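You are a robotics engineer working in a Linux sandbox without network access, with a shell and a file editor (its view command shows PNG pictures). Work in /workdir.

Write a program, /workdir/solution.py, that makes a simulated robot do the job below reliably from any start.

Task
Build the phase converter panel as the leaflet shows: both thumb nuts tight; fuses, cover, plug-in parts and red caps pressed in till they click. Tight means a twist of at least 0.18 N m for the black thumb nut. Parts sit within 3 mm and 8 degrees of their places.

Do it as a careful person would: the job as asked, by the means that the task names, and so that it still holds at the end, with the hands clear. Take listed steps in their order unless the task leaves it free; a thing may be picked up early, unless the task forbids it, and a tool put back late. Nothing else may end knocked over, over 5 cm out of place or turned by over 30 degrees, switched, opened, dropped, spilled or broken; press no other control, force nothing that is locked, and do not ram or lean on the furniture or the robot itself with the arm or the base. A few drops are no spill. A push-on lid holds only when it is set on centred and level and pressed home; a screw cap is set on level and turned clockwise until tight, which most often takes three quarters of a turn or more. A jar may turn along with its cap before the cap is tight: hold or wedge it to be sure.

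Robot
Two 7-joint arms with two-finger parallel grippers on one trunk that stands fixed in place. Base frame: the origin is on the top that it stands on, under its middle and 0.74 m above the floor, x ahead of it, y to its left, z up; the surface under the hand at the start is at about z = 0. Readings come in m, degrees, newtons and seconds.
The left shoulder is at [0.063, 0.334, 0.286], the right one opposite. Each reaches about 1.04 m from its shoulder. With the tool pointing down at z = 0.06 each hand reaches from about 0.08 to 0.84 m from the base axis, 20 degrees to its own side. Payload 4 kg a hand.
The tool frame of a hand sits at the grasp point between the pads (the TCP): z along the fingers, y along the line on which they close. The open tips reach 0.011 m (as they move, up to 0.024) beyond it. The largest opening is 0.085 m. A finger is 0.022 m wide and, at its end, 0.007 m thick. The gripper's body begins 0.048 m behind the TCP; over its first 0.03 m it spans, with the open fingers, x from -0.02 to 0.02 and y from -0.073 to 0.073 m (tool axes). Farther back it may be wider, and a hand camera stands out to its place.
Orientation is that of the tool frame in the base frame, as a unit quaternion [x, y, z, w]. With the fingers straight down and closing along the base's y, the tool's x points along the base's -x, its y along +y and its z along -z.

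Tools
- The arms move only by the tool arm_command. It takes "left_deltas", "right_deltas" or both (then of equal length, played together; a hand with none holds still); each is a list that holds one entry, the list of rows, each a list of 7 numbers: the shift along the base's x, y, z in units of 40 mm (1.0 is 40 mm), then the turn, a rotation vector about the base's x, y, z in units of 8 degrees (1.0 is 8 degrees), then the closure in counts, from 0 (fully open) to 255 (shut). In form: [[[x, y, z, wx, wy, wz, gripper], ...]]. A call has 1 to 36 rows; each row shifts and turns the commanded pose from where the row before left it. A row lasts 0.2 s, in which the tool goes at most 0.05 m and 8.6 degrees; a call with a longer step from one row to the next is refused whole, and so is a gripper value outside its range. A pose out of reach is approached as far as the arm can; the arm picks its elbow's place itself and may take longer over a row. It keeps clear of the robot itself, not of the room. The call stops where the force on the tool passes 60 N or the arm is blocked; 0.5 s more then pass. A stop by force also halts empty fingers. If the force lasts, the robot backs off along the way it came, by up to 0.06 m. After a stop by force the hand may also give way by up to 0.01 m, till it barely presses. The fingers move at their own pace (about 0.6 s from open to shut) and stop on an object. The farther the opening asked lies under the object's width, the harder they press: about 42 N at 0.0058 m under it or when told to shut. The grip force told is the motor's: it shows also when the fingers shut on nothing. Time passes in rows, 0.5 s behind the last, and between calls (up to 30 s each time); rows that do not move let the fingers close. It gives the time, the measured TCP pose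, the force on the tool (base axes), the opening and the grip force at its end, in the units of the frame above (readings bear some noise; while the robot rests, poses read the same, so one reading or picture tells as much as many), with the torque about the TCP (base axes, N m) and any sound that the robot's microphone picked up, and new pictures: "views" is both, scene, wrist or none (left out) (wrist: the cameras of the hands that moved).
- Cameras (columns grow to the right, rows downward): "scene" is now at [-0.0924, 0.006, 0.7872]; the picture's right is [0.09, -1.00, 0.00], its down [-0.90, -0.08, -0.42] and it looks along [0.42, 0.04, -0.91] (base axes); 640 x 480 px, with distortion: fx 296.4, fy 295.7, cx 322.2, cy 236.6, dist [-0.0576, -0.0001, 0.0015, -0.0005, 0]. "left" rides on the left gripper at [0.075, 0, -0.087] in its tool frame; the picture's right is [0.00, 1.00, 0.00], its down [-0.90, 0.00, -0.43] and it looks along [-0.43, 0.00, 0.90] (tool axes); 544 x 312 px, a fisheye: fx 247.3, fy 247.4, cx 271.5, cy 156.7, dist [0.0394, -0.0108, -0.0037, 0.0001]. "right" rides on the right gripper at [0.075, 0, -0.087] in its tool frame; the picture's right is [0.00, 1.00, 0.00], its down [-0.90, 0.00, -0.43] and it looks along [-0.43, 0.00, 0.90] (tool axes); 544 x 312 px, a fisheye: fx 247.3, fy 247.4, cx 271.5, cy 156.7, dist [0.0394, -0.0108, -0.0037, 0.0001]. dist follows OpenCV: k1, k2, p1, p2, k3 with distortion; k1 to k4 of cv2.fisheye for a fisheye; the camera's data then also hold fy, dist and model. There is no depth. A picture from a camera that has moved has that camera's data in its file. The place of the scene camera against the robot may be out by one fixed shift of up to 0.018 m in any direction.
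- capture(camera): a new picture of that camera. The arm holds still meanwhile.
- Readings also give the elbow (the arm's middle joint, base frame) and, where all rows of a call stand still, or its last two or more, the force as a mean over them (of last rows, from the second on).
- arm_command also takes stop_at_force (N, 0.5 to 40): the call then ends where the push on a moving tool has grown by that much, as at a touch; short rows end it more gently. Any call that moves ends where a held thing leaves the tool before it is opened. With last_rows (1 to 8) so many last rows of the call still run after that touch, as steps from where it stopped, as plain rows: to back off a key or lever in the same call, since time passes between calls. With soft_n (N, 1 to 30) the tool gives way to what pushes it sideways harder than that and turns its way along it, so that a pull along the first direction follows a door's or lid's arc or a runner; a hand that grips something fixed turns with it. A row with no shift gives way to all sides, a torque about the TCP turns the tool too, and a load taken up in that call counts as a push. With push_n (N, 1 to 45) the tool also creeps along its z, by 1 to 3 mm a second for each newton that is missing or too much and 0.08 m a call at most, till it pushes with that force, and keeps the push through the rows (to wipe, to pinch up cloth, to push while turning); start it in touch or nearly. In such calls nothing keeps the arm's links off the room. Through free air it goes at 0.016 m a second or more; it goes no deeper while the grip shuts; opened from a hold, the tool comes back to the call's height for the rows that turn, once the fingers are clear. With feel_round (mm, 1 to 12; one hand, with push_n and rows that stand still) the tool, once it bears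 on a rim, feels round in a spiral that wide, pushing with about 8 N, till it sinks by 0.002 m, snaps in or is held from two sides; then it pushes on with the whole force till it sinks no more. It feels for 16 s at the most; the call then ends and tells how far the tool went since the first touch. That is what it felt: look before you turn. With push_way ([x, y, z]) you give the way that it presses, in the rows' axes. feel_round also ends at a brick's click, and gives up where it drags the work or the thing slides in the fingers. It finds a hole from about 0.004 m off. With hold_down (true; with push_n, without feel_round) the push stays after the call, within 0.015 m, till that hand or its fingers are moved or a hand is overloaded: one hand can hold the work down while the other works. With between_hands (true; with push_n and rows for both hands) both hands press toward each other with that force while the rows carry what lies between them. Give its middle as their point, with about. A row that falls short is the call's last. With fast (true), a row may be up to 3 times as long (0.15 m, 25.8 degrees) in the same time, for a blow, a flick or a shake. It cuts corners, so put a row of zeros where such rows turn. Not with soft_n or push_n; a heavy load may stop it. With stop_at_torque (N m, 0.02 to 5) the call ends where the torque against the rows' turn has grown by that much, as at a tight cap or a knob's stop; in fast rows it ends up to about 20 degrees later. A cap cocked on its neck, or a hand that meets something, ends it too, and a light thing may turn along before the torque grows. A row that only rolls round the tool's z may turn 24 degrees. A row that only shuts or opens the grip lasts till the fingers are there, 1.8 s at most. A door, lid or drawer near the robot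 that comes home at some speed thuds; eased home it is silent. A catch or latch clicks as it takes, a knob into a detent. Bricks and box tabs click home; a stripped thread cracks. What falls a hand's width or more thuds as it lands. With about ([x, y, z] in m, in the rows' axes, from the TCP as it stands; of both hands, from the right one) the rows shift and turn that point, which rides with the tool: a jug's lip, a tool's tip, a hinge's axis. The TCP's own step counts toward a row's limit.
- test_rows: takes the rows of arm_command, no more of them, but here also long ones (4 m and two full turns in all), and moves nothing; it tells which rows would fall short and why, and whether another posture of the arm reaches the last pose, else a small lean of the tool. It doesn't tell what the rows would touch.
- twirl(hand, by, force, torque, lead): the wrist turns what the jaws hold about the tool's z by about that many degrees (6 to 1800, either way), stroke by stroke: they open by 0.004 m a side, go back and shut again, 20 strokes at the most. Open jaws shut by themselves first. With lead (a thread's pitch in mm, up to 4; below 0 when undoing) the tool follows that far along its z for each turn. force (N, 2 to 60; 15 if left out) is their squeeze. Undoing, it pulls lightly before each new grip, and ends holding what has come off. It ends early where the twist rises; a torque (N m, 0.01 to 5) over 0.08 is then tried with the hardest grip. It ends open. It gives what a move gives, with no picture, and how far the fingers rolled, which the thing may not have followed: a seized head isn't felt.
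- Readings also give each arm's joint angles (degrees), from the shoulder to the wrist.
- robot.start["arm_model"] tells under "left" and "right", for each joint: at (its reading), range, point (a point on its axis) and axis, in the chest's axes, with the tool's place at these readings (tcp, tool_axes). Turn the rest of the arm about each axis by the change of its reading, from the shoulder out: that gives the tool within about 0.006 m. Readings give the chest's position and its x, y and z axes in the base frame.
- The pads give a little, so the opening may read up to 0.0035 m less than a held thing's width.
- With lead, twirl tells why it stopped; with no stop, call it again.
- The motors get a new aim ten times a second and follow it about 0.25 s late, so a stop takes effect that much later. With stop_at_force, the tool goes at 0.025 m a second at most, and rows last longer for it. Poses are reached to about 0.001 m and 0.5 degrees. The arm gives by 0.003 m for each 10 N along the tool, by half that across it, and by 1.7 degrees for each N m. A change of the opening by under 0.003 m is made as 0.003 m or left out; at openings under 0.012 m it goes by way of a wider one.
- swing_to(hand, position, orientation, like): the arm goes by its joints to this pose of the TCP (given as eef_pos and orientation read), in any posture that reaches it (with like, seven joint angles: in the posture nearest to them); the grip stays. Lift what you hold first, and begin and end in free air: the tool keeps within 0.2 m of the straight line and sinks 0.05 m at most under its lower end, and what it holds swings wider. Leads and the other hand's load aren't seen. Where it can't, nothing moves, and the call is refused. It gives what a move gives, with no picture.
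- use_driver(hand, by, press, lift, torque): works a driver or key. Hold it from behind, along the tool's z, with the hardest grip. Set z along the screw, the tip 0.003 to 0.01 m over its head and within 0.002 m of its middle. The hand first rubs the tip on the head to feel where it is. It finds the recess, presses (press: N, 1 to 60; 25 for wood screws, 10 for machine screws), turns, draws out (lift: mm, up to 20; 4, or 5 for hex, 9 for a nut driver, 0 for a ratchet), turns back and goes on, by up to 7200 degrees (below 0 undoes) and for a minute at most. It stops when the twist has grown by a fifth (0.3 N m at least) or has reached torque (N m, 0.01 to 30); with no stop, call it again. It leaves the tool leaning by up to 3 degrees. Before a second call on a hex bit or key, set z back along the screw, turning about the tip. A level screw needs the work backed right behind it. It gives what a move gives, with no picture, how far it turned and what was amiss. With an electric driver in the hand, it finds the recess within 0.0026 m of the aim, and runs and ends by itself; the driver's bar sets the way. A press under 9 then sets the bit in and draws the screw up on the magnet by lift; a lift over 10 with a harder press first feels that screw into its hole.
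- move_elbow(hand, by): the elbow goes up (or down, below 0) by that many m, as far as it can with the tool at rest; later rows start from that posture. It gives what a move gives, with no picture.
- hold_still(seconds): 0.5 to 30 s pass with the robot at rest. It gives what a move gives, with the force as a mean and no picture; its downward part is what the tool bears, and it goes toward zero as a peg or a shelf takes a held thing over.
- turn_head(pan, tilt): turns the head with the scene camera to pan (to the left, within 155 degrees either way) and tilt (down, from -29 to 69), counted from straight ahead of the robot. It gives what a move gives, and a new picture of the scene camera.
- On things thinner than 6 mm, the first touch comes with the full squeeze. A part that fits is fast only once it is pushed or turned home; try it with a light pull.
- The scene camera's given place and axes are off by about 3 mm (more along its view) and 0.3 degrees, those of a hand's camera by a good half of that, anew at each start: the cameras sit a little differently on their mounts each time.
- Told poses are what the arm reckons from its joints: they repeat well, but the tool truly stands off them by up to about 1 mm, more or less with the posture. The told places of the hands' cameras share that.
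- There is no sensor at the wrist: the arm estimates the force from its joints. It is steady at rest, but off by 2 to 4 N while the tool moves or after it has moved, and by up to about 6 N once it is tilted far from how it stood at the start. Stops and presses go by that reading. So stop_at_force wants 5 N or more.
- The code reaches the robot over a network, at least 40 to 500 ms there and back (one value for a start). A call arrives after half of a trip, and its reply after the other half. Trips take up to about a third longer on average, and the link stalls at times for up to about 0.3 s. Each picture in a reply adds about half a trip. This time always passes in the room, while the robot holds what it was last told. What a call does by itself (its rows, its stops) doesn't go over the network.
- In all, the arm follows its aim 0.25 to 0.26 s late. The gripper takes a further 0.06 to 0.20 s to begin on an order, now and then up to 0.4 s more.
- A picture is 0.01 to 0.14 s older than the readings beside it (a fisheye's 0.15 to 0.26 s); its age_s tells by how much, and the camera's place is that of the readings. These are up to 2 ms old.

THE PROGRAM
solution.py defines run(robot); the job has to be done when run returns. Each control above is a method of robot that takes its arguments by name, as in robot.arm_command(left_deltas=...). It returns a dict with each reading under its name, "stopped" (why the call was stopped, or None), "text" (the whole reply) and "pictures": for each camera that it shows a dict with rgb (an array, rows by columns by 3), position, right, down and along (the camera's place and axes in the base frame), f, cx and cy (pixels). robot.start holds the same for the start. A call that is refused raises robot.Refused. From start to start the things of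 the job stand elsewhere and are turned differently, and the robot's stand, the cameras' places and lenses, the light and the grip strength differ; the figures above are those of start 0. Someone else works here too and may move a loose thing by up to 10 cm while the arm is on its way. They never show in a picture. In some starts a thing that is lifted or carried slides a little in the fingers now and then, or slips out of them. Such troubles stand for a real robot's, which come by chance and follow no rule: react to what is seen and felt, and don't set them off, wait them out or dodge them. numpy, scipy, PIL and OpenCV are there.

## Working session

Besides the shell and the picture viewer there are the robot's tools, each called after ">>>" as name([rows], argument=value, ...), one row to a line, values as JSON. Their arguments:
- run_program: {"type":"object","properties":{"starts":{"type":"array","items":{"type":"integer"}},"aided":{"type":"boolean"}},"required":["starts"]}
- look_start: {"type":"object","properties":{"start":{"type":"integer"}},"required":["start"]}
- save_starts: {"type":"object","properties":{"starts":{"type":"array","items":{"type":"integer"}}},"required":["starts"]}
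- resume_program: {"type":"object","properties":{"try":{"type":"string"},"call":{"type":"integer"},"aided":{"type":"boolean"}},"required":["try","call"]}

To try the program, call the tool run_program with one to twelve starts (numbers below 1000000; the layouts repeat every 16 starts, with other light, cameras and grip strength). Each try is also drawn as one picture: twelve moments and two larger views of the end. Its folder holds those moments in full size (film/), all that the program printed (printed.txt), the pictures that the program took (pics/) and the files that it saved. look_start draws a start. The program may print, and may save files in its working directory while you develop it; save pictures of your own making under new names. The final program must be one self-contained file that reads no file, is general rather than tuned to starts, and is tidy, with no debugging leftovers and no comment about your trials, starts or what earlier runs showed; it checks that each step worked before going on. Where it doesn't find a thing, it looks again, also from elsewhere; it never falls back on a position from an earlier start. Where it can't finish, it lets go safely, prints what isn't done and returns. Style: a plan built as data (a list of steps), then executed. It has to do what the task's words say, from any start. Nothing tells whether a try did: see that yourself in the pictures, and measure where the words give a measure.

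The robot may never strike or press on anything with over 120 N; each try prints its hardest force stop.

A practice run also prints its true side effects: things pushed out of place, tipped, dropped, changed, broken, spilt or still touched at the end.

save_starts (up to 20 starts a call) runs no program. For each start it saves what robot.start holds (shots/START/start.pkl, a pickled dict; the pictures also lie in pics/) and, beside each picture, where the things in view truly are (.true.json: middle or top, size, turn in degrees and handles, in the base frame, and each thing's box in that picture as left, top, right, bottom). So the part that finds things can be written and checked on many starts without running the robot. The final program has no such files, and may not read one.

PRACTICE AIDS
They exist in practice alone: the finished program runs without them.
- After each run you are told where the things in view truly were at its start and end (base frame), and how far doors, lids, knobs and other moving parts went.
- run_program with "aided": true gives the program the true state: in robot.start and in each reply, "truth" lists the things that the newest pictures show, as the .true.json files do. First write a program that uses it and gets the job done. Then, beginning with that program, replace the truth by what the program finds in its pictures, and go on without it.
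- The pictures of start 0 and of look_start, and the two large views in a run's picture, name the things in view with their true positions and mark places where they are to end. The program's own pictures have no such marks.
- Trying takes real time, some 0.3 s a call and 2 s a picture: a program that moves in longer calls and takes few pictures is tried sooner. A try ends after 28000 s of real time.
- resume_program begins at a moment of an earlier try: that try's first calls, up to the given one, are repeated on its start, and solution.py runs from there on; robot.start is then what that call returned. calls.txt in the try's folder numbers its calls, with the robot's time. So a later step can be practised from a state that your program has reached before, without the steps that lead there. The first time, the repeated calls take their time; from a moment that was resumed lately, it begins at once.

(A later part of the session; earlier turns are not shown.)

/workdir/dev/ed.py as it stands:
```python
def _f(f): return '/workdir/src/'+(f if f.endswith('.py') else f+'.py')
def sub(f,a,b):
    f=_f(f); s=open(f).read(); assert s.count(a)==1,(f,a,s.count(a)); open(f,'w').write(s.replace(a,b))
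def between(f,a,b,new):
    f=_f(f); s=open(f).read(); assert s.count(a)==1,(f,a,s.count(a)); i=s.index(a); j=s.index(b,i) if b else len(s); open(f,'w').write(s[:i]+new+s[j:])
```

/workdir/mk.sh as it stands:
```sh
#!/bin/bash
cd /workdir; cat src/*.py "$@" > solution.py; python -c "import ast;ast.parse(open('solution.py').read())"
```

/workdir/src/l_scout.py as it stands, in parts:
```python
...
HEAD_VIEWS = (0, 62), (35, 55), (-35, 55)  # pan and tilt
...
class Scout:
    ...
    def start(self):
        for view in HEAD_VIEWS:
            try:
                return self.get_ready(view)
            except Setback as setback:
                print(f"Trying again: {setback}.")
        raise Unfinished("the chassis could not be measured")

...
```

View /workdir/runs/028_start110/film.png

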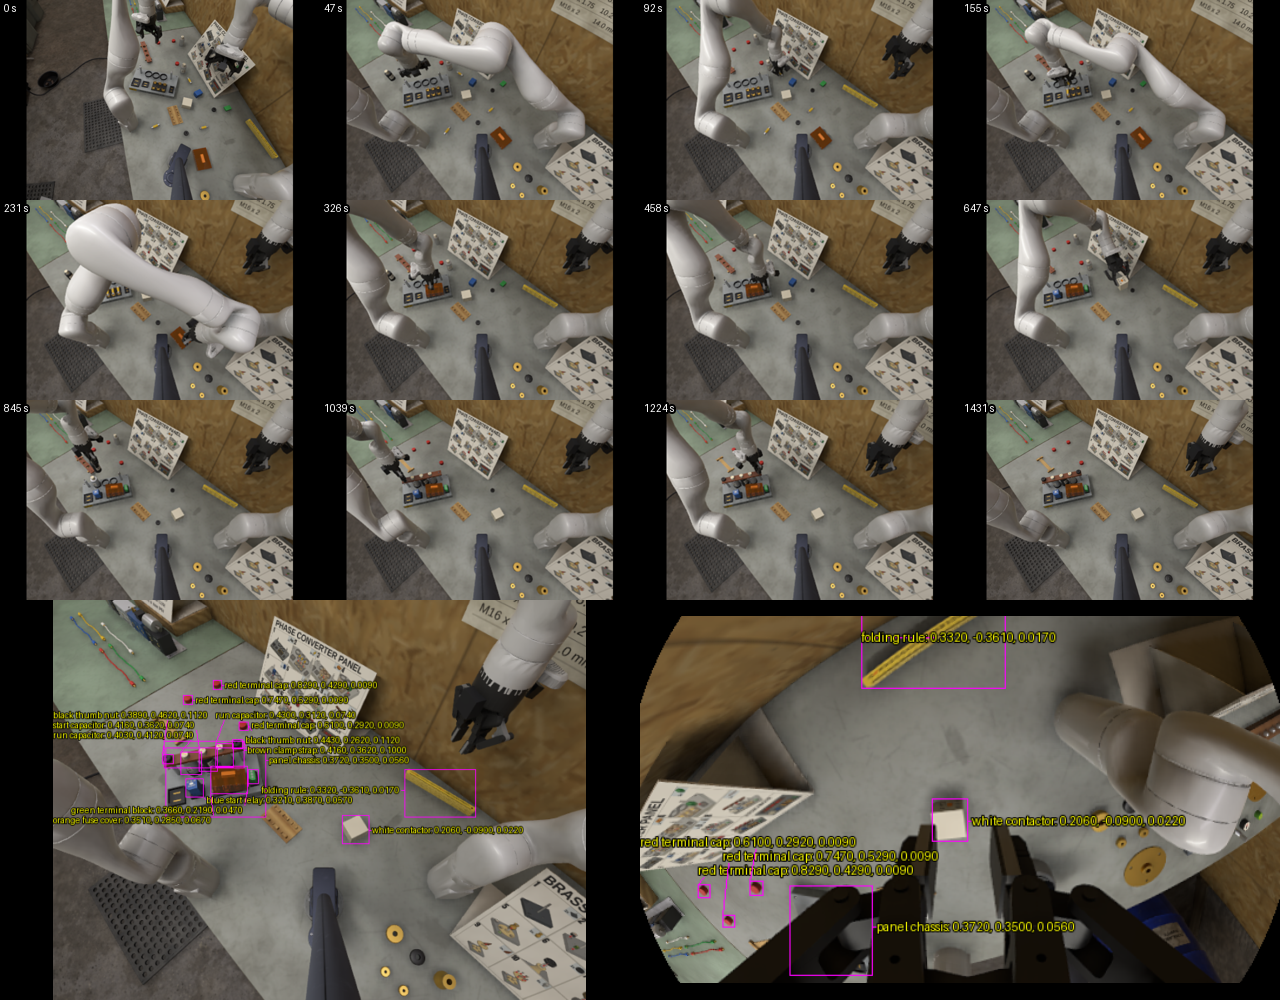

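```bash
cd /workdir; cat src/h_world.py src/g_find.py
```

```text
# ---------------------------------------------------------------------------------------------
# What is known of the bench
# ---------------------------------------------------------------------------------------------

CELL = 0.005
CELLS = np.dstack([*np.mgrid[-0.3:1.0:CELL, -0.9:0.9:CELL], np.zeros((260, 360))])
UNSEEN, BARE, CLUTTERED = 0, 1, 2
FROM_SHOULDERS = np.array([length((CELLS - shoulder(side))[..., :2]) for side in SIDES])
ROBOT_FEET = np.minimum(FROM_SHOULDERS.min(axis=0), length(CELLS)) < 0.06
WITHIN_REACH = FROM_SHOULDERS.min(axis=0) < 0.72
NEARBY = np.moveaxis(np.mgrid[-0.19:0.19:CELL, -0.19:0.19:CELL, 0.005:0.14:CELL], 0, -1)
SLANTS = [np.eye(4)] + [turn(*24 * way) for way in RING[::3]]
CHASSIS_FIT = 0.48  # the score from which the chassis counts as found
DARK_CAN = -0.6  # the level of brightness under which a capacitor's can is black
CLEAR_LEAD = 25  # pixels by which one way round has to fit better than another


def cell_of(points):
    return np.round((points[..., :2] - CELLS[0, 0, :2]) / CELL).astype(int)


def best_of(kind, fits):
    """The best of some fits; a part more often rests as it will on the chassis than otherwise."""
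    return max(fits, key=lambda fit: fit.evidence + 0.15 * fit.weight * kind.rests_as_usual(fit.pose))


class Thing:
    """A loose part as far as it is known."""

    def __init__(self, kind, pose, blur, guesses=()):
        self.kind, self.pose = kind, pose
        self.blur = blur  # how far off its pose may be
        self.guesses = guesses  # the poses that its patch of colour allows
        self.sure = not guesses  # whether its model has been fitted to a picture that shows most of it
        self.misses = 0  # the close pictures that failed to show it
        self.shades = []  # how bright its can has looked, if it is a capacitor
        self.forget_looks()

    def forget_looks(self):
        self.pictures = []
        self.tried = []  # the sides from which it has been looked at, or was meant to be
        self.doubts = [self.pose[:3, 2]] if self.kind.keyed else []  # the ways that its label may face

    def open_doubts(self):
        """Those of the doubts that another look might clear."""
        return [face for face in self.doubts
                if face[2] > -0.5 and all(angle_between(face, side) > 62 for side in self.tried)]

    def needs_look(self):
        return self.misses or not self.sure or self.open_doubts() or (self.doubts and not self.pictures)

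    @property
    def middle(self):
        return carry(self.pose, self.kind.middle)

    def tell_by_can(self, picture, colours, in_view):
        """The start capacitor is told from the run capacitors by its black can."""
        if self.kind in (RUN_CAPACITOR, START_CAPACITOR):
            can, neck = (picture.silhouette([([prism], self.pose)]) for prism in self.kind.body)
            shown = can & in_view & ~grown(neck, 1)
            if shown.sum() > max(15, 0.3 * can.sum()):
                self.shades.append(np.percentile(colours.level[shown], 25))
                self.kind = START_CAPACITOR if np.mean(self.shades) < DARK_CAN else RUN_CAPACITOR


class World:
    def __init__(self, parts):
        self.parts = parts  # the kind of each part that the job has
        self.wall = self.leaflet = self.chassis = None
        self.half_width = 0.62  # of the work place, to either side of the leaflet's middle
        self.seated = []  # (kind, pose on the chassis)
        self.loose = []
        self.mistakes = []  # (kind, place) of patches that turned out to be something else
        self.ground = np.full(CELLS.shape[:2], UNSEEN)
        self.searched = np.zeros(CELLS.shape[:2], bool)  # where even a tall part would have shown
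        self.last_loss = None

    def assembly(self, chassis=None):
        chassis = self.chassis if chassis is None else chassis
        return [(CHASSIS, chassis)] + [(kind.body, chassis @ seat) for kind, seat in self.seated]

    def bodies(self):
        return self.assembly() + [(thing.kind.body, thing.pose) for thing in self.loose if thing.sure]

    def all_of(self, kind):
        return [thing for thing in self.loose if thing.kind is kind]

    def is_missing(self, kind):
        known = [other for other, _ in self.seated] + [thing.kind for thing in self.loose if thing.sure]
        return known.count(kind) < self.parts.count(kind)

    def aside(self, points):
        """How far points lie outside the work place, along the wall."""
        return np.abs((points - spot(self.leaflet)) @ self.wall[:3, 1]) - self.half_width

    def on_bench(self, points, beyond=0.0):
        ahead = points @ self.wall[:3, 0]
        inside = (ahead > -0.2) & (ahead < length(spot(self.wall)) - 0.01) & (self.aside(points) < beyond)
        return inside & (points[..., 0] > -0.03)

    def see_room(self, picture):
        """Finds the wall and the leaflet in a picture from the head."""
        in_view = ~picture.silhouette(balls=picture.balls, grow=3)
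        colours = Colours(picture, in_view & (length(picture.ground - [0.25, 0, 0]) < 0.45))
        self.wall = find_wall(picture, colours, in_view)
        self.leaflet = find_leaflet(picture, colours, in_view, self.wall).pose

    def fit_chassis(self, picture, play):
        """Fits the chassis where it was; if it isn't there, wherever its pattern shows."""
        def fitted(pose, play, reaches):
            return fit_pose([picture], CHASSIS, pose, play, None, self.assembly(pose)[1:], reaches)

        fits = [] if self.chassis is None else [fitted(self.chassis, play, (5, 3, 2))]
        if not fits or fits[0].score < CHASSIS_FIT:
            in_view = ~picture.silhouette(picture.hands, picture.balls, grow=3)
            colours = Colours(picture, in_view & (length(picture.ground - [0.25, 0, 0]) < 0.45))
            fits += [fitted(guess, (8, 8, *play[2:5], 3), (10, 5, 3, 2) if picture.fisheye else (4, 2, 2))
                     for guess in chassis_guesses(picture, colours, in_view, self.assembly(np.eye(4)))]
        best = max(fits, key=lambda fit: fit.evidence)
        return best if best.score >= CHASSIS_FIT and best.weight > 40 else None

    def see(self, picture):
        """Brings the loose parts and the map of the bare bench up to date with a picture."""
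        eye = spot(picture.pose)
        slant = length(picture.ground[..., :2] - eye[:2]) / eye[2]
        outside = ~picture.shows(picture.pixels) | (slant > 1.9) | ~self.on_bench(picture.ground, 0.15)
        outside |= picture.silhouette([(LEAFLET, self.leaflet), *self.assembly(), *picture.hands[1:]], grow=3)
        hidden = outside | picture.silhouette(picture.hands, picture.balls, grow=2)
        colours = Colours(picture, ~hidden)
        taken, bench = self._still_there(picture, colours, hidden), colours.tint("bench")
        for tint, kinds in KINDS_BY_TINT.items():
            barred = (hidden if tint in ("cream", "black") else outside) | taken
            for blob in sorted(blobs(picture, colours.tint(tint) & ~barred, hidden | taken), key=lambda b: -b.area):
                alone = blob.lies_on(bench, hidden | taken) > (0.6 if tint == "black" else 0.25)
                if alone and not taken[tuple(blob.centre[::-1].astype(int))]:
                    for thing in self._named(blob, kinds, colours, hidden | taken)[:1]:
                        self._note(thing)
                        taken |= picture.silhouette([(thing.kind.body, thing.pose)] * thing.sure, grow=2)
        self.loose = [thing for thing in self.loose if thing.sure or self.is_missing(thing.kind)]
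        self._map(picture, colours, hidden)

    def _still_there(self, picture, colours, hidden):
        """Drops the parts that the picture shows to be gone; gives the pixels of those that need no new look."""
        settled = []
        for thing in list(self.loose):
            nearer = [(other.kind.body, other.pose) for other in self.loose
                      if other is not thing and other.sure and other.middle[2] > thing.middle[2] - 0.01]
            plain = ~hidden & ~picture.silhouette(nearer, grow=1)
            due = picture.silhouette([(thing.kind.mark, thing.pose)]) & plain
            shown = due.sum() > 12 and picture.read_at(plain, carry(thing.pose, thing.kind.mark_points)).mean() > 0.6
            share = colours.tint(thing.kind.tint)[due].mean() if shown else 1
            if share < 0.12:
                self.lose(thing, thing.middle)
            elif thing.sure and share > 0.3 and thing.blur < 4 * picture.scale_at(thing.middle):
                settled.append((thing.kind.body, thing.pose))
                thing.tell_by_can(picture, colours, plain)
        return picture.silhouette(settled, grow=3)

    def _named(self, blob, kinds, colours, hidden):
        """The parts that a patch of colour may be, the likeliest first."""
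        picture, found = blob.picture, []
        for kind in kinds:
            thing = self._shaped(blob, kind)
            if thing is None or self.aside(thing.middle) > 0 or self._is_buried(thing):
                continue
            thing.tell_by_can(picture, colours, ~hidden)
            pixel = picture.scale_at(thing.middle)
            fit = best_of(kind, self._fitted(thing, picture, thing.guesses[:6], (6, 3, 2) if pixel < 2 * MM else (3, 2)))
            if fit.score > thing.kind.good_fit and picture.read_at(~hidden, carry(fit.pose, kind.points)).mean() > 0.7:
                thing.pose, thing.blur, thing.sure = fit.pose, 3 * pixel, True
                thing.forget_looks()
            if not any(wrong is thing.kind and length(place - thing.middle) < 0.02 for wrong, place in self.mistakes):
                found.append((not thing.sure, -fit.evidence, thing))
        return [thing for *_, thing in sorted(found, key=lambda entry: entry[:2])]

    @staticmethod
    def _shaped(blob, kind):
        """A part of a kind as it would lie to make a patch of this size and shape, or None."""
        height = kind.mark[0].high
        if not 0.25 < blob.size(height) / kind.mark_size < 3.2:
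            return None
        pixel = blob.picture.scale_at(blob.picture.on_level(blob.centre, height))
        matches = sorted((match for floor in kind.floors for match in blob.matches(kind, floor)),
                         key=lambda match: match[0] - (0.7 * pixel + 0.5 * MM) * kind.rests_as_usual(match[1]))
        misfit, pose = matches[0]
        if misfit > pixel + (0.05 if kind is NUT else 0.1) * kind.radius:
            return None
        guesses = [pose for other, pose in matches if other < misfit + pixel + 2 * MM]
        return Thing(kind, pose, 1.5 * (misfit + pixel) + 2 * MM, guesses)

    def _is_buried(self, thing):
        """Whether a part's middle would lie inside the chassis or inside a part of another colour."""
        others = [(other.kind.body, other.pose) for other in self.loose
                  if other.sure and other.kind.tint != thing.kind.tint]
        return any(box_gaps(box_around(body[0].hull), carry(inverse(pose), [thing.middle])) < -3 * MM
                   for body, pose in [(CHASSIS, self.chassis), *others])

    def _note(self, new):
        """Adds a part, unless it is known already: then the better sighting counts."""
        same = [old for old in self.loose if old.kind.tint == new.kind.tint
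                and length(new.middle - old.middle) < 0.012 + old.blur + new.blur]
        if not same:
            self.loose.append(new)
            return
        old = min(same, key=lambda old: length(new.middle - old.middle))
        if new.sure or not old.sure:
            old.kind, old.pose, old.blur, old.sure, old.shades = new.kind, new.pose, new.blur, new.sure, new.shades
            old.forget_looks()
        old.guesses = new.guesses if new.kind is old.kind else ()

    def _fitted(self, thing, picture, starts, reaches):
        kind = thing.kind
        return [fit_pose([picture], kind.body, start, (5, 5, 0.3, 0, 0, 6), shift(*carry(start, kind.middle)),
                         self._around(thing), reaches) for start in map(kind.settled, starts)]

    def _around(self, thing):
        """The bodies that are known for sure near a part."""
        others = [(other.kind.body, other.pose) for other in self.loose
                  if other.sure and length(other.middle - thing.middle) > 0.012]
        return [(body, pose) for body, pose in self.assembly() + others if length(spot(pose) - thing.middle) < 0.2]

    def _map(self, picture, colours, hidden):
        parts = picture.silhouette([(thing.kind.body, thing.pose) for thing in self.loose if thing.sure], grow=4)
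        odd = cv2.medianBlur((~colours.tint("bench") & ~parts & ~hidden).astype(np.uint8), 3)
        state = np.where(hidden | parts, UNSEEN, BARE + odd).astype(np.uint8)
        seen = picture.read_at(state, CELLS)
        self.ground = np.where(seen == UNSEEN, self.ground, seen)
        self.searched |= picture.read_at(~hidden, CELLS) & picture.read_at(~hidden, CELLS + 0.08 * Z)

    def measure(self, thing, picture):
        """Fits a part to a close picture in each way that it could lie; tells whether it is there."""
        kind = thing.kind
        fits = self._fitted(thing, picture, [thing.pose, *thing.guesses[:8]], (6, 3, 2))
        if max(fit.score for fit in fits) < kind.good_fit + 0.05:
            starts = [kind.resting(up, *thing.middle[:2], yaw) for up in kind.ups
                      for yaw in (YAWS[:1] if kind.round and abs(up[2]) else YAWS[::3])]
            fits += self._fitted(thing, picture, starts, (10, 5, 3, 2))
        best = best_of(kind, fits)
        if best.score < (0.85 if thing.sure else 1) * kind.good_fit or best.weight < 8:
            return False
        if length(carry(best.pose, kind.middle) - thing.middle) > thing.blur + 3 * MM:
            thing.forget_looks()
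        thing.pictures = [*thing.pictures[-2:], picture]
        thing.tried.append(spot(picture.pose) - thing.middle)
        thing.pose = self._way_round(thing, best.pose) if kind.keyed else best.pose
        thing.blur, thing.guesses, thing.sure = MM, (), True
        return True

    def _way_round(self, thing, pose):
        """Tells by its label and its cut edge how a plug-in part lies in the block that it fills."""
        poses = thing.kind.look_alikes(pose)
        misfits = sum(paint_misfits(seen, thing.kind.body, poses, self._around(thing)) for seen in thing.pictures)
        if not thing.doubts:
            misfits -= [2 * CLEAR_LEAD * (length(turn_between(thing.pose, pose)) < 30) for pose in poses]
        few = np.argsort(misfits)[:6]
        fits = self._fitted(thing, thing.pictures[-1], [poses[index] for index in few], (3, 2))
        misfits = misfits[few] - [fit.evidence for fit in fits]
        likely = [fits[index].pose for index in np.argsort(misfits) if misfits[index] < misfits.min() + CLEAR_LEAD]
        tops = [pose[:3, 2] for pose in likely]
        thing.doubts = tops if any(angle_between(tops[0], top) > 45 for top in tops) else []
        if thing.doubts and not thing.open_doubts():
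            return min(likely, key=lambda pose: length(turn_between(thing.pose, pose)))
        return likely[0]

    def in_hand(self, kind, held, picture):
        """How a part sits in the fingers now; they let it slide and turn only between their pads."""
        def fitted(x=0, z=0, play=(1, 0.3, 0.8, 0.5, 0.4, 0.5)):
            slid = shift(x * MM, 0, z * MM) @ held
            frame = picture.tool @ shift(*carry(slid, kind.middle))
            return fit_pose([picture], kind.body, picture.tool @ slid, play, frame, self.bodies())

        fit = fitted()
        if fit.score < 0.75:
            others = [fitted(x, z) for x in (-10, -5, 0, 5, 10) for z in (0, 4, 8)]
            others += [fitted(play=(3, 0.3, 3, 0.5, 6, 0.5))] * (fit.score < 0.4)
            best = max(others, key=lambda other: other.score)
            if best.score > max(0.6, fit.score + max(0.15, 8 / (best.weight + 1))):
                fit = best
        return inverse(picture.tool) @ fit.pose if fit.score > 0.4 else held

    def see_askew(self, kind, place, pictures):
        """Searches pictures of a place from several sides for a part that lies on something, at any slant."""
        patches = [self._unexplained(picture, kind.tint) for picture in pictures]

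        def votes(points):
            return sum(picture.read_at(patch, points) * 1.0 for picture, patch in zip(pictures, patches)) ** 2

        space, mark = place * [1, 1, 0] + NEARBY, skin(kind.mark[:1], 5 * MM)
        density = gaussian_filter(votes(space) * self.on_bench(space), np.sqrt(kind.mark_size) / 4 / CELL)
        centre = shift(*space[np.unravel_index(density.argmax(), density.shape)])
        starts = [centre @ slant @ kind.resting(up, 0, 0, yaw) for slant in SLANTS for up in kind.ups
                  for yaw in (YAWS[:1] if kind.round and abs(up[2]) else YAWS[::2])]
        starts = [shift(*spot(centre) - carry(start, mark.mean(axis=0))) @ start for start in starts]
        starts.sort(key=lambda start: -votes(carry(start, mark)).mean())
        best = max((fit_pose(pictures, kind.body, start, (6, 6, 6, 10, 10, 10), shift(*carry(start, kind.middle)),
                             self.bodies(), (8, 5, 3, 2)) for start in starts[:30]), key=lambda fit: fit.evidence)
        if best.score > kind.good_fit and best.weight > 20:
            self._note(Thing(kind, best.pose, 3 * MM))

    def _unexplained(self, picture, tint):
        """The pixels of a colour that nothing known accounts for."""
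        in_view = picture.shows(picture.pixels) & ~picture.silhouette(picture.hands, picture.balls, grow=2)
        colours = Colours(picture, in_view & self.on_bench(picture.ground) & ~picture.silhouette(self.assembly()))
        alike = [([prism for prism in body if length(np.subtract(COLOURS[prism.colour], COLOURS[tint])) < 60], pose)
                 for body, pose in self.bodies()]
        return colours.tint(tint) & in_view & ~picture.silhouette(alike, grow=1)

    def shows_seated(self, kind, seat, picture):
        chassis = fit_pose([picture], CHASSIS, self.chassis, (2, 2, 0, 0, 0, 1), None,
                           [*self.assembly()[1:], (kind.body, self.chassis @ seat)], (5, 3, 2))
        if chassis.score > CHASSIS_FIT and chassis.weight > 80:
            self.chassis = chassis.pose
        fit = fit_pose([picture], kind.body, self.chassis @ seat, (1, 1, 1, 1, 1, 1), None, self.bodies(), (4, 2))
        return fit.score > 0.35

    def lose(self, thing, place):
        """Notes that a part is no longer where it was, and near which place to search for it."""
        if thing in self.loose:
            self.loose.remove(thing)
        self.last_loss = place
        self.searched &= length(CELLS[..., :2] - place[:2]) > 0.2

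    def next_search(self):
        """The most promising place on the bench that has not been searched, or None."""
        taken = self._covered([carry(self.leaflet, LEAFLET_POINTS)]) | ROBOT_FEET
        unknown = self.on_bench(CELLS) & WITHIN_REACH & ~taken & ~self.searched
        density = cv2.GaussianBlur(unknown.astype(np.float32), (0, 0), 0.04 / CELL) * unknown
        if density.max() < 0.08:
            return None
        centre = spot(self.chassis) if self.last_loss is None else self.last_loss
        merit = (density > 0.08) * (0.3 + density) / (0.25 + length(CELLS - centre))
        return CELLS[np.unravel_index(merit.argmax(), merit.shape)]

    @staticmethod
    def _covered(clouds):
        """The cells that lie under some clouds of points."""
        cells = np.zeros(CELLS.shape[:2], np.uint8)
        for points in clouds:
            cv2.fillConvexPoly(cells, cv2.convexHull(cell_of(points)[:, ::-1].astype(np.int32)), 1)
        return cells > 0

    def clutter(self):
        """Points on top of whatever else lies on the bench; what is wide is taken to be tall too."""
        odd = cv2.morphologyEx((self.ground == CLUTTERED).astype(np.uint8), cv2.MORPH_OPEN, np.ones((2, 2)))
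        inside = cv2.distanceTransform(odd, cv2.DIST_L2, 3) * CELL
        heights = np.clip(0.022 + 3 * (inside - 0.035), 0.022, 0.3)
        return CELLS[odd > 0] + heights[odd > 0, None] * Z

    def openness(self):
        """For each cell, how far it is from the leaflet, the wall and the edges of the work place."""
        inside = self.on_bench(CELLS) & ~self._covered([carry(self.leaflet, LEAFLET_POINTS)])
        return cv2.distanceTransform(inside.astype(np.uint8), cv2.DIST_L2, 5) * CELL

    def room(self, thing):
        """For each cell, how far the bench around it is free for a part to be set down."""
        others = [carry(other.pose, other.kind.points) for other in self.loose if other is not thing]
        bare = (self.ground == BARE) | grown(self._covered([carry(thing.pose, thing.kind.points)]), 2)
        bare = cv2.medianBlur((bare & (self.ground != CLUTTERED)).astype(np.uint8), 3) > 0
        taken = self._covered([carry(self.chassis, CHASSIS_POINTS), carry(self.leaflet, LEAFLET_POINTS), *others])
        free = bare & ~taken & ~ROBOT_FEET & self.on_bench(CELLS - 0.06 * self.wall[:3, 0])
        return cv2.distanceTransform(free.astype(np.uint8), cv2.DIST_L2, 5) * CELL


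# ---------------------------------------------------------------------------------------------
# Finding things in a picture
# ---------------------------------------------------------------------------------------------

COMPASS = RING[::2, :2]
YAWS = np.arange(0, 360, 7.5)


def top_view(picture, image, frame, half_x, half_y, step):
    """An image laid onto the plane z = 0 of a frame (rows along its x), and the points of the plane."""
    grid = np.mgrid[-half_x:half_x + step / 2:step, -half_y:half_y + step / 2:step]
    points = carry(frame, np.dstack([*grid, 0 * grid[0]]))
    pixels = picture.project(points)
    return sample(image.astype(np.float32), pixels) * picture.shows(pixels), points


def find_wall(picture, colours, in_view):
    """The frame of the wall's foot: its x points into the wall, which is where wood meets the bench."""
    wood, bench = (cv2.medianBlur(colours.tint(tint).astype(np.uint8), 9) * in_view for tint in ("wood", "bench"))
    votes, points = top_view(picture, wood - 0.15 * bench, shift(0.4), 0.7, 0.9, 0.008)
    border = top_view(picture, grown(wood, 2) & grown(bench, 2), shift(0.4), 0.7, 0.9, 0.008)[0]
    places, best = np.arange(0.3, 1.5, 0.004), (-np.inf, 0, 0)
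    for heading in np.arange(-80, 80, 0.5):
        ahead = points @ turn(z=heading)[:3, 0]
        sums, along = (np.histogram(ahead, places - 0.002, weights=image)[0] for image in (votes, border))
        merit = np.cumsum(sums[::-1])[::-1] + 20 * gaussian_filter(along, 1.5)
        best = max(best, (merit.max(), heading, places[merit.argmax()]))
    return turn(z=best[1]) @ shift(best[2])


def find_leaflet(picture, colours, in_view, wall):
    """The leaflet leans toward the wall; it is found by its bright lower edge."""
    step, frame = 0.004, wall @ shift(-0.2)
    paper = np.clip(colours.level, 0, 0.25) * (colours.chroma < 0.15) * in_view
    paper, points = top_view(picture, paper, frame, 0.16, 0.9, step)
    half = round(0.215 / step)
    edge = np.zeros((17, 2 * half + 17), np.float32)
    edge[:8], edge[9:] = -1, -1
    edge[9:, 8:-8] = 1
    edge[9:11] *= 3
    edge[6:8] *= 3
    answer = cv2.filter2D(paper, -1, edge, borderType=cv2.BORDER_CONSTANT)
    foot = points[np.unravel_index(answer.argmax(), answer.shape)]
    foot = shift(*foot) @ turn(z=bearing(wall[:3, 0]) - 90)
    fits = [fit_pose([picture], LEAFLET, foot @ shift(0, y) @ turn(x=LEAFLET_SLOPE), (15, 15, 0, 0, 0, 3), foot,
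                     reaches=(8, 4, 2)) for y in (-0.02, 0, 0.02)]
    return max(fits, key=lambda fit: fit.score)


def chassis_guesses(picture, colours, in_view, assembly):
    """The poses at which the pattern of the chassis, with what is on it, matches the picture best."""
    step, half = 0.004, 45
    grid = np.mgrid[-half:half + 1, -half:half + 1].reshape(2, -1).T * step
    eye = np.array([0, 0, 3.0])
    _, colour, owner = cast(assembly, eye, unit(np.column_stack([grid, 0 * grid[:, 0]]) - eye))
    shade = np.log(colour.mean(axis=1))
    pattern = np.where(owner >= 0, shade - shade[owner >= 0].mean(), 0).astype(np.float32)
    pattern = pattern.reshape(2 * half + 1, -1)
    seen, points = top_view(picture, np.clip(colours.level, -1.2, 0.2) * in_view,
                            shift(0.3, 0, 0.036), 0.6, 0.85, step)
    guesses = []
    for yaw in range(0, 360, 6):
        turned = cv2.warpAffine(pattern, cv2.getRotationMatrix2D((half, half), yaw, 1), pattern.shape)
        cover = (np.abs(turned) > 0).astype(np.float32)
        total, square = (cv2.filter2D(image, -1, cover) for image in (seen, seen ** 2))
        spread = np.sqrt(np.maximum(square - total ** 2 / cover.sum(), 0) + 0.02 * cover.sum())
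        answer = cv2.filter2D(seen, -1, turned - cover * turned.sum() / cover.sum()) / spread
        where = points[np.unravel_index(answer.argmax(), answer.shape)]
        guesses.append((answer.max(), yaw, shift(*where[:2]) @ turn(z=yaw)))
    return [pose for _, _, pose in sorted(guesses, key=lambda guess: -guess[0])[:4]]


class Blob:
    """A patch of one colour, told by how far its shadow on a floor reaches in each direction."""

    def __init__(self, picture, contour, hidden):
        self.picture, self.outline = picture, contour[:, 0].astype(float)
        self.open = hidden[contour[:, 0, 1], contour[:, 0, 0]]
        self.centre = (self.outline.min(axis=0) + self.outline.max(axis=0)) / 2
        self.area = cv2.contourArea(contour) + len(contour) / 2

    def lies_on(self, bench, hidden):
        """The share of its surroundings, where these are in view, that is bare bench."""
        ring = self.outline + 5 * unit(self.outline - self.centre)
        column, row = np.clip(np.round(ring), 0, self.picture.size - 1).astype(int).T
        return (np.sum(bench[row, column] & ~hidden[row, column]) + 1) / (np.sum(~hidden[row, column]) + 2)

    def size(self, height):
        """Its area in square metres, were it so high above the bench."""
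        return self.area * self.picture.scale_at(self.picture.on_level(self.centre, height)) ** 2

    def matches(self, kind, floor):
        """(misfit in metres, pose) for each way that a kind of part could lie here, the best first."""
        eye = spot(self.picture.pose)
        reaches = self.picture.on_level(self.outline, floor)[:, :2] @ COMPASS.T
        reach = reaches.max(axis=0)
        pixel = self.picture.scale_at(self.picture.on_level(self.centre, floor))
        cut = np.any(self.open[:, None] & (reaches > reach - 1.5 * pixel), axis=0)
        if kind.tint == "cream":  # its sides are too like the bench to count on
            cut |= COMPASS @ unit(eye - self.picture.on_level(self.centre, floor))[:2] > 0.15
        weights = np.where(cut, 0.1, 1)
        solve = np.linalg.pinv(COMPASS * weights[:, None]) * weights
        found = []
        for up in kind.ups:
            yaws = YAWS[:1] if kind.round and abs(up[2]) > 0.5 else YAWS
            mark = carry(kind.resting(up, 0, 0, 0, floor), kind.mark_points)
            turns = Rotation.from_euler("z", yaws[:, None], degrees=True).as_matrix()
            flat = (mark @ turns.transpose(0, 2, 1))[..., :2]
            zoom = (eye[2] - floor) / np.maximum(eye[2] - mark[:, 2:], 0.02)
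            places = np.tile(self.picture.on_level(self.centre, mark[:, 2].mean())[:2], (len(yaws), 1))
            for _ in range(3):
                shadow = eye[:2] + (flat + places[:, None] - eye[:2]) * zoom
                gaps = reach - (shadow @ COMPASS.T).max(axis=1)
                places = places + gaps @ solve.T / zoom.mean()
            gaps = gaps - np.clip(gaps @ weights / weights.sum(), -pixel, pixel)[:, None]
            gaps = np.where(cut & (gaps < 0), 0.15 * gaps, gaps)
            misfits = np.sqrt(np.mean(gaps ** 2, axis=1)) / zoom.mean()
            dips = (misfits <= np.roll(misfits, 1)) & (misfits <= np.roll(misfits, -1))
            found += [(misfit, kind.resting(up, *place, yaw, floor))
                      for misfit, place, yaw in zip(misfits[dips], places[dips], yaws[dips])]
        return sorted(found, key=lambda match: match[0])


def blobs(picture, mask, hidden):
    mask = cv2.morphologyEx(mask.astype(np.uint8), cv2.MORPH_OPEN, np.ones((3, 3)))
    contours = cv2.findContours(mask, cv2.RETR_EXTERNAL, cv2.CHAIN_APPROX_NONE)[0]
    near_hidden = grown(hidden, 2)
    return [Blob(picture, contour, near_hidden) for contour in contours]
```

```bash
cd /workdir; cat src/i_space.py src/f_kinematics.py; grep -n -B3 -A3 "no free way" runs/027_*/log.txt | cut -c1-190 | head -60
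```

```text
# ---------------------------------------------------------------------------------------------
# Keeping clear
# ---------------------------------------------------------------------------------------------

TRAVEL_HEIGHT = 0.10  # hands and what they hold travel above this
FAR_ENOUGH = 0.04
RISES = 0.03, 0.07, 0.13, 0.22  # by which a hand may first go up to get past something
CORNERS = np.array(list(np.ndindex(2, 2, 2)))


def box_corners(boxes):
    return boxes[:, CORNERS, [0, 1, 2]].reshape(-1, 3)


def box_around(points):
    return np.array([[points.min(axis=0), points.max(axis=0)]])


def lean_of(tool):
    return np.degrees(np.arccos(np.clip(-tool[..., 2, 2], -1, 1)))


@dataclass
class Stance:
    """A place for a hand: the poses that lead there, and the arm's posture at the first of them."""
    side: str
    way: list
    posture: np.ndarray
    cost: float


class Space:
    """What one arm has to keep clear of: the things on the bench, the wall and the rest of the robot."""

    def __init__(self, world, side, other_arm, without=None, lowest_clutter=0.0):
        clutter = world.clutter()
        clouds = [(carry(world.leaflet, LEAFLET_POINTS), 0.01), (clutter[clutter[:, 2] > lowest_clutter], 0)]
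        clouds += [] if world.chassis is None else [(carry(world.chassis, CHASSIS_POINTS), 0)]
        clouds += [(carry(world.chassis @ seat, kind.points), 0) for kind, seat in world.seated]
        clouds += [(carry(thing.pose, thing.kind.points), min(thing.blur, 0.008))
                   for thing in world.loose if thing is not without]
        self.side, self.world = side, world
        self.points = np.concatenate([points for points, _ in clouds])
        self.pads = np.concatenate([np.full(len(points), pad) for points, pad in clouds])
        self.tree = cKDTree(self.points)
        self.strangers = np.concatenate([TRUNK_BALLS, other_arm])
        self.robot = np.concatenate([self.strangers, column_balls(side)])

    def _wall_gaps(self, points):
        return (spot(self.world.wall) - points) @ self.world.wall[:3, 0] - 0.015

    def _room_gaps(self, points):
        """How far points are from the wall, and from whatever stands at the neighbours' places."""
        return np.minimum(self._wall_gaps(points), np.maximum(0.12 - self.world.aside(points), points[:, 2] - 0.3))

    def hand_gap(self, tool, boxes, above=-1.0):
        """How far boxes that ride with a tool stay from everything that is above some height."""
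        corners, back = box_corners(boxes), inverse(tool)
        if carry(tool, corners)[:, 2].min() < 0.3 * MM:
            return -1.0
        local = carry(back, self.points)
        near = np.all((local > corners.min(axis=0) - FAR_ENOUGH) & (local < corners.max(axis=0) + FAR_ENOUGH), axis=1)
        near &= self.points[:, 2] > above
        return min(np.min(box_gaps(boxes, local[near]) - self.pads[near], initial=FAR_ENOUGH),
                   np.min(box_gaps(boxes, carry(back, self.robot[:, :3])) - self.robot[:, 3]) / 2 + MM,
                   self._room_gaps(carry(tool, corners)).min())

    def arm_gap(self, links):
        def apart(first, second):
            return np.min(length(first[:, None, :3] - second[:, :3]) - first[:, 3:] - second[:, 3])

        upper, lower = links[0], np.concatenate(links[1:])
        both = np.concatenate([upper[2:], lower])
        nearest = min(self.tree.query(both[:, :3], distance_upper_bound=0.15)[0].min(),
                      self._wall_gaps(upper[:, :3]).min(), self._room_gaps(lower[:, :3]).min())
        return min(nearest - LINK - 0.02, apart(upper, self.strangers), apart(lower, self.robot))

    def in_sight(self, eye, point, margin):
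        """Whether nothing stands between an eye and a point, up to a margin around the point."""
        line = np.linspace(point + margin * unit(eye - point), eye, 30)
        return (self.tree.query(line, distance_upper_bound=0.01)[0].min() > 0.006
                and np.min(length(line[:, None] - self.robot[:, :3]) - self.robot[:, 3]) > 0.005)

    def stance(self, way, boxes, above=-1.0, roomy=0.012, load=None):
        """The best posture for following some poses, or None if there is no room or no reach."""
        ends = [postures(self.side, tool) for tool in (way[0], way[-1])]
        (first, first_leeway), (last, last_leeway) = ends
        leeway = np.where(np.abs(first - last).max(axis=1) < 70, np.minimum(first_leeway, last_leeway), 0)
        if leeway.max() < 4:
            return None
        gap = min(self.hand_gap(tool, boxes, above) for tool in way)
        if gap <= 0 or (load is not None and self.hand_gap(way[0], load) <= 0):
            return None
        costs = np.abs(SWIVELS) / 20 + 4 * np.clip(1 - leeway / 22, 0, 1) ** 2
        best, posture = np.inf, None
        for index in np.argsort(costs):
            if leeway[index] >= 4 and costs[index] < best:
                room = min(self.arm_gap(arm_at(self.side, angles[index])[1]) for angles, _ in ends)
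                cost = costs[index] + 5 * max(0, 1 - room / FAR_ENOUGH) ** 2
                if room > 0.003 and cost < best:
                    best, posture = cost, first[index]
        return None if posture is None else Stance(self.side, way, posture, best + 7 * max(0, 1 - gap / roomy) ** 2)

    def _margin(self, posture, boxes):
        """The room around an arm in a posture; the height of its hand counts as room too."""
        tool, links = arm_at(self.side, posture)
        height = carry(tool, box_corners(boxes))[:, 2].min() - TRAVEL_HEIGHT + 0.03
        return np.array([self.hand_gap(tool, boxes), self.arm_gap(links), height])

    def path(self, start, end, boxes):
        """Postures by way of which an arm can swing from one to another, or None."""
        ends = np.array([self._margin(posture, boxes) for posture in (start, end)]) - 0.004
        chance = np.random.default_rng()

        def clear(first, second):
            count = int(span(first, second) / 2.5) + 2
            for posture in np.linspace(first, second, count)[chance.permutation(count)]:
                away = np.abs(posture - [start, end]).max(axis=1, keepdims=True)
                if np.any(self._margin(posture, boxes) < np.minimum((ends + away * MM / 2).min(axis=0), 0.02)):
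                    return False
            return True

        def shortened(way):
            if len(way) == 1:
                return []
            last = next((index for index in range(len(way) - 1, 1, -1) if clear(way[0], way[index])), 1)
            return [way[last], *shortened(way[last:])]

        if clear(start, end):
            return [end]
        trees = [[start]], [[end]]  # the clear ways that lead out from either end
        for attempt in range(700):
            own, others = trees[attempt % 2], trees[1 - attempt % 2]
            if attempt < 2 * len(RISES):
                stem, tip = own[0], raised(self.side, own[0][0], RISES[attempt // 2])
            else:
                aim = start + (end - start) * chance.uniform(0, 1, 7) + chance.normal(0, 10 + attempt / 12, 7)
                aim = np.clip(aim, JOINT_LOW + 12, JOINT_HIGH - 5)
                stem = min(own, key=lambda way: span(way[-1], aim))
                tip = stem[-1] + (aim - stem[-1]) * min(1, 40 / span(stem[-1], aim))
            if clear(stem[-1], tip):
                own.append([*stem, tip])
                for other in sorted(others, key=lambda way: span(way[-1], tip))[:4]:
                    if clear(tip, other[-1]):
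                        return shortened((own[-1] + other[::-1])[::-1 if attempt % 2 else 1])
        return None


def hops(side, start, end):
    """The postures at which to break a swing so that the tool goes nearly straight between them."""
    line = np.array([spot(arm_at(side, posture)[0]) for posture in np.linspace(start, end, 9)])
    bow = length(line - np.linspace(line[0], line[-1], 9)).max()
    sag = min(line[0, 2], line[-1, 2]) - line[:, 2].min()
    if bow < 0.11 and sag < 0.025 and np.abs(end - start).max() < 160:
        return [end] if np.abs(end - start).max() > 0.3 else []
    return hops(side, start, (start + end) / 2) + hops(side, (start + end) / 2, end)


# ---------------------------------------------------------------------------------------------
# The arms' geometry.  A posture is seven angles: about z, y, z, y, z, y and z from the shoulder out.
# ---------------------------------------------------------------------------------------------

SIDES = {"left": 1, "right": -1}
OTHER = {"left": "right", "right": "left"}
JOINT_SIGNS = {"left": np.array([-1, 1, 1, 1, 1, 1, 1]), "right": np.array([1, 1, -1, 1, -1, 1, -1])}
JOINT_LOW = np.array([-175, -126, -175, 2, -175, -117, -175])
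JOINT_HIGH = np.array([175, 126, 175, 145, 175, 117, 175])
UPPER_ARM, FOREARM, WRIST = 0.4208, 0.3144, 0.3095
LINK = 0.047  # the links' radius
SWIVELS = np.arange(-75, 76, 15)  # of the elbow about the line from shoulder to wrist; 0 is on top


def shoulder(side):
    return np.array([0.06, 0.33 * SIDES[side], 0.2858])


def postures(side, tool):
    """The postures that reach a pose, one for each swivel, and how far each is from its limits."""
    reach = spot(tool) - WRIST * tool[:3, 2] - shoulder(side)
    far, way = length(reach), unit(reach)
    along = np.clip((UPPER_ARM ** 2 - FOREARM ** 2 + far ** 2) / (2 * far), 0, UPPER_ARM - 1e-6)
    top, swivel = unit(Z - way * way[2]), np.radians(SWIVELS)[:, None]
    out = np.cos(swivel) * top + np.sin(swivel) * np.cross(way, top)
    upper = unit(along * way + np.sqrt(UPPER_ARM ** 2 - along ** 2) * out)
    fore, hinge = unit(reach - UPPER_ARM * upper), np.cross(out, way)
    first = np.arctan2(upper[:, 1], upper[:, 0])
    level = np.column_stack([-np.sin(first), np.cos(first), 0 * first])
    third = np.arctan2(-np.sum(hinge * np.cross(level, upper), axis=1), np.sum(hinge * level, axis=1))
    rest = np.stack([np.cross(hinge, fore), hinge, fore], axis=1) @ tool[:3, :3] * [-1, -1, 1]
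    flip = np.where(rest[:, 0, 2] < 0, -1, 1)
    back = np.abs(third) > np.pi / 2
    angles = wrapped(np.degrees(np.column_stack([
        first + np.pi * back, np.where(back, -1, 1) * np.arccos(upper[:, 2]), third + np.pi * back,
        np.arccos(np.clip(np.sum(upper * fore, axis=1), -1, 1)),
        np.arctan2(flip * rest[:, 1, 2], flip * rest[:, 0, 2]),
        flip * np.arccos(np.clip(rest[:, 2, 2], -1, 1)),
        np.arctan2(flip * rest[:, 2, 1], -flip * rest[:, 2, 0])])))
    leeway = np.minimum(angles - JOINT_LOW, JOINT_HIGH - angles)
    leeway[:, 3] = np.minimum(angles[:, 3] - 14, 2 * (JOINT_HIGH[3] - angles[:, 3]))
    return angles, np.minimum(leeway.min(axis=1), np.abs(angles[:, 5]) - 6)


def arm_at(side, posture):
    """The tool's pose in a posture, and (x, y, z, radius) balls along upper arm, forearm and wrist."""
    upper = Rotation.from_euler("ZYZ", posture[:3], degrees=True).as_matrix()
    fore = upper @ turn(y=posture[3])[:3, :3]
    tool = np.eye(4)
    tool[:3, :3] = fore @ Rotation.from_euler("ZYZ", posture[4:], degrees=True).as_matrix() * [-1, -1, 1]
    elbow = shoulder(side) + UPPER_ARM * upper[:, 2]
    wrist = elbow + FOREARM * fore[:, 2]
    tool[:3, 3] = wrist + WRIST * tool[:3, 2]
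    return tool, [balls(shoulder(side), elbow, LINK, 14), balls(elbow, wrist, LINK, 11),
                  balls(wrist, spot(tool) - 0.17 * tool[:3, 2], LINK, 6)]


def raised(side, posture, height):
    """The nearest posture in which the tool stands higher."""
    goal = shift(z=height) @ arm_at(side, posture)[0]

    def misses(angles):
        tool = arm_at(side, angles)[0]
        return np.concatenate([(spot(tool) - spot(goal)) / MM, turn_between(goal, tool), (angles - posture) / 5])

    bounds = JOINT_LOW + 2, JOINT_HIGH - 2
    return least_squares(misses, np.clip(posture, *bounds), bounds=bounds, max_nfev=12).x


def span(first, second):
    """About how far an arm swings between two postures."""
    return np.max(np.abs(second - first) * [1, 1, 1, 1, 0.6, 0.6, 0.3])


def balls(start, end, radius, count):
    return np.column_stack([np.linspace(start, end, count), np.full(count, radius)])


def hand_balls(tool):
    """Balls that enclose a hand."""
    local = np.array([(0, 0, -150, 60), (50, 25, -150, 50), (50, -25, -150, 50), (-15, 0, -100, 55),
                      (70, 0, -97, 38), (0, 42, -50, 42), (0, -42, -50, 42), (0, 40, -8, 28),
                      (0, -40, -8, 28), (0, 0, -5, 32)]) * MM
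    return np.column_stack([carry(tool, local[:, :3]), local[:, 3]])


def column_balls(side):
    return balls(shoulder(side) * [1, 1, 0], shoulder(side), LINK, 16)


def whole_arm(side, posture):
    tool, links = arm_at(side, posture)
    axle = 0.022 * turn(z=posture[0])[:3, 1]
    housings = [balls(joint - axle, joint + axle, LINK, 2) for joint in (shoulder(side), links[1][0, :3])]
    return np.concatenate([*links, *housings, hand_balls(tool), column_balls(side)])


TRUNK_BALLS = np.concatenate([
    balls([0, 0, 0], [0, 0, 0.02], 0.052, 2), balls([-0.04, 0, 0.075], [0.042, 0, 0.075], 0.04, 5),
    balls([-0.04, 0, 0.105], [0.042, 0, 0.105], 0.04, 5), balls([-0.01, 0, 0.1], [-0.13, 0, 0.8], 0.038, 24),
    balls([-0.13, 0.04, 0.82], [-0.13, -0.04, 0.82], 0.09, 2)])


runs/027_start110/log.txt-2-[1|1]    path ['[-29,20,59,91,-18,79,-148]', '[80,1,-0,92,0,87,-90]'] 0.0s
runs/027_start110/log.txt-3-[3|9]  travel right [260,-330,380] lean 0 q [0,-16,0,106,0,90,90] cost 1.9
runs/027_start110/log.txt-4-[3|9]    path None 0.7s
runs/027_start110/log.txt:5:[3|9] ## Trying again: the right arm has no free way.
runs/027_start110/log.txt-6-[4|11]  travel right [260,-330,380] lean 0 q [0,-16,0,106,0,90,90] cost 0.5
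runs/027_start110/log.txt-7-[4|11]    path ['[47,21,0,53,-0,103,-133]', '[-0,-15,0,93,0,102,90]', '[0,-16,0,106,0,90,90]'] 0.1s
runs/027_start110/log.txt-8-[9|29]   chassis 0.82/561 
--
runs/027_start78/log.txt-2-[1|1]    path ['[-38,29,76,90,-29,83,-139]', '[80,1,-0,92,0,87,-90]'] 0.1s
runs/027_start78/log.txt-3-[3|9]  travel right [260,-330,380] lean 0 q [0,-16,0,106,0,90,90] cost 2.0
runs/027_start78/log.txt-4-[3|9]    path None 0.6s
runs/027_start78/log.txt:5:[3|9] ## Trying again: the right arm has no free way.
runs/027_start78/log.txt-6-[4|11]  travel right [248,-262,380] lean 0 q [20,-16,0,106,0,90,90] cost 0.0
runs/027_start78/log.txt-7-[7|26]   chassis 0.82/596 
runs/027_start78/log.txt-8-[7|26]  travel right [365,338,210] lean 22 q [71,52,0,46,-16,66,46] cost 10.7
```

```bash
cd /workdir; cd dev; python - <<'E'
from ed import *
sub('l_scout.py',"        for view in HEAD_VIEWS:\n            try:","        for view in 2 * HEAD_VIEWS:\n            try:")
E
cd ..; ./mk.sh dev/dbg.py
```

```text
(no output)
```

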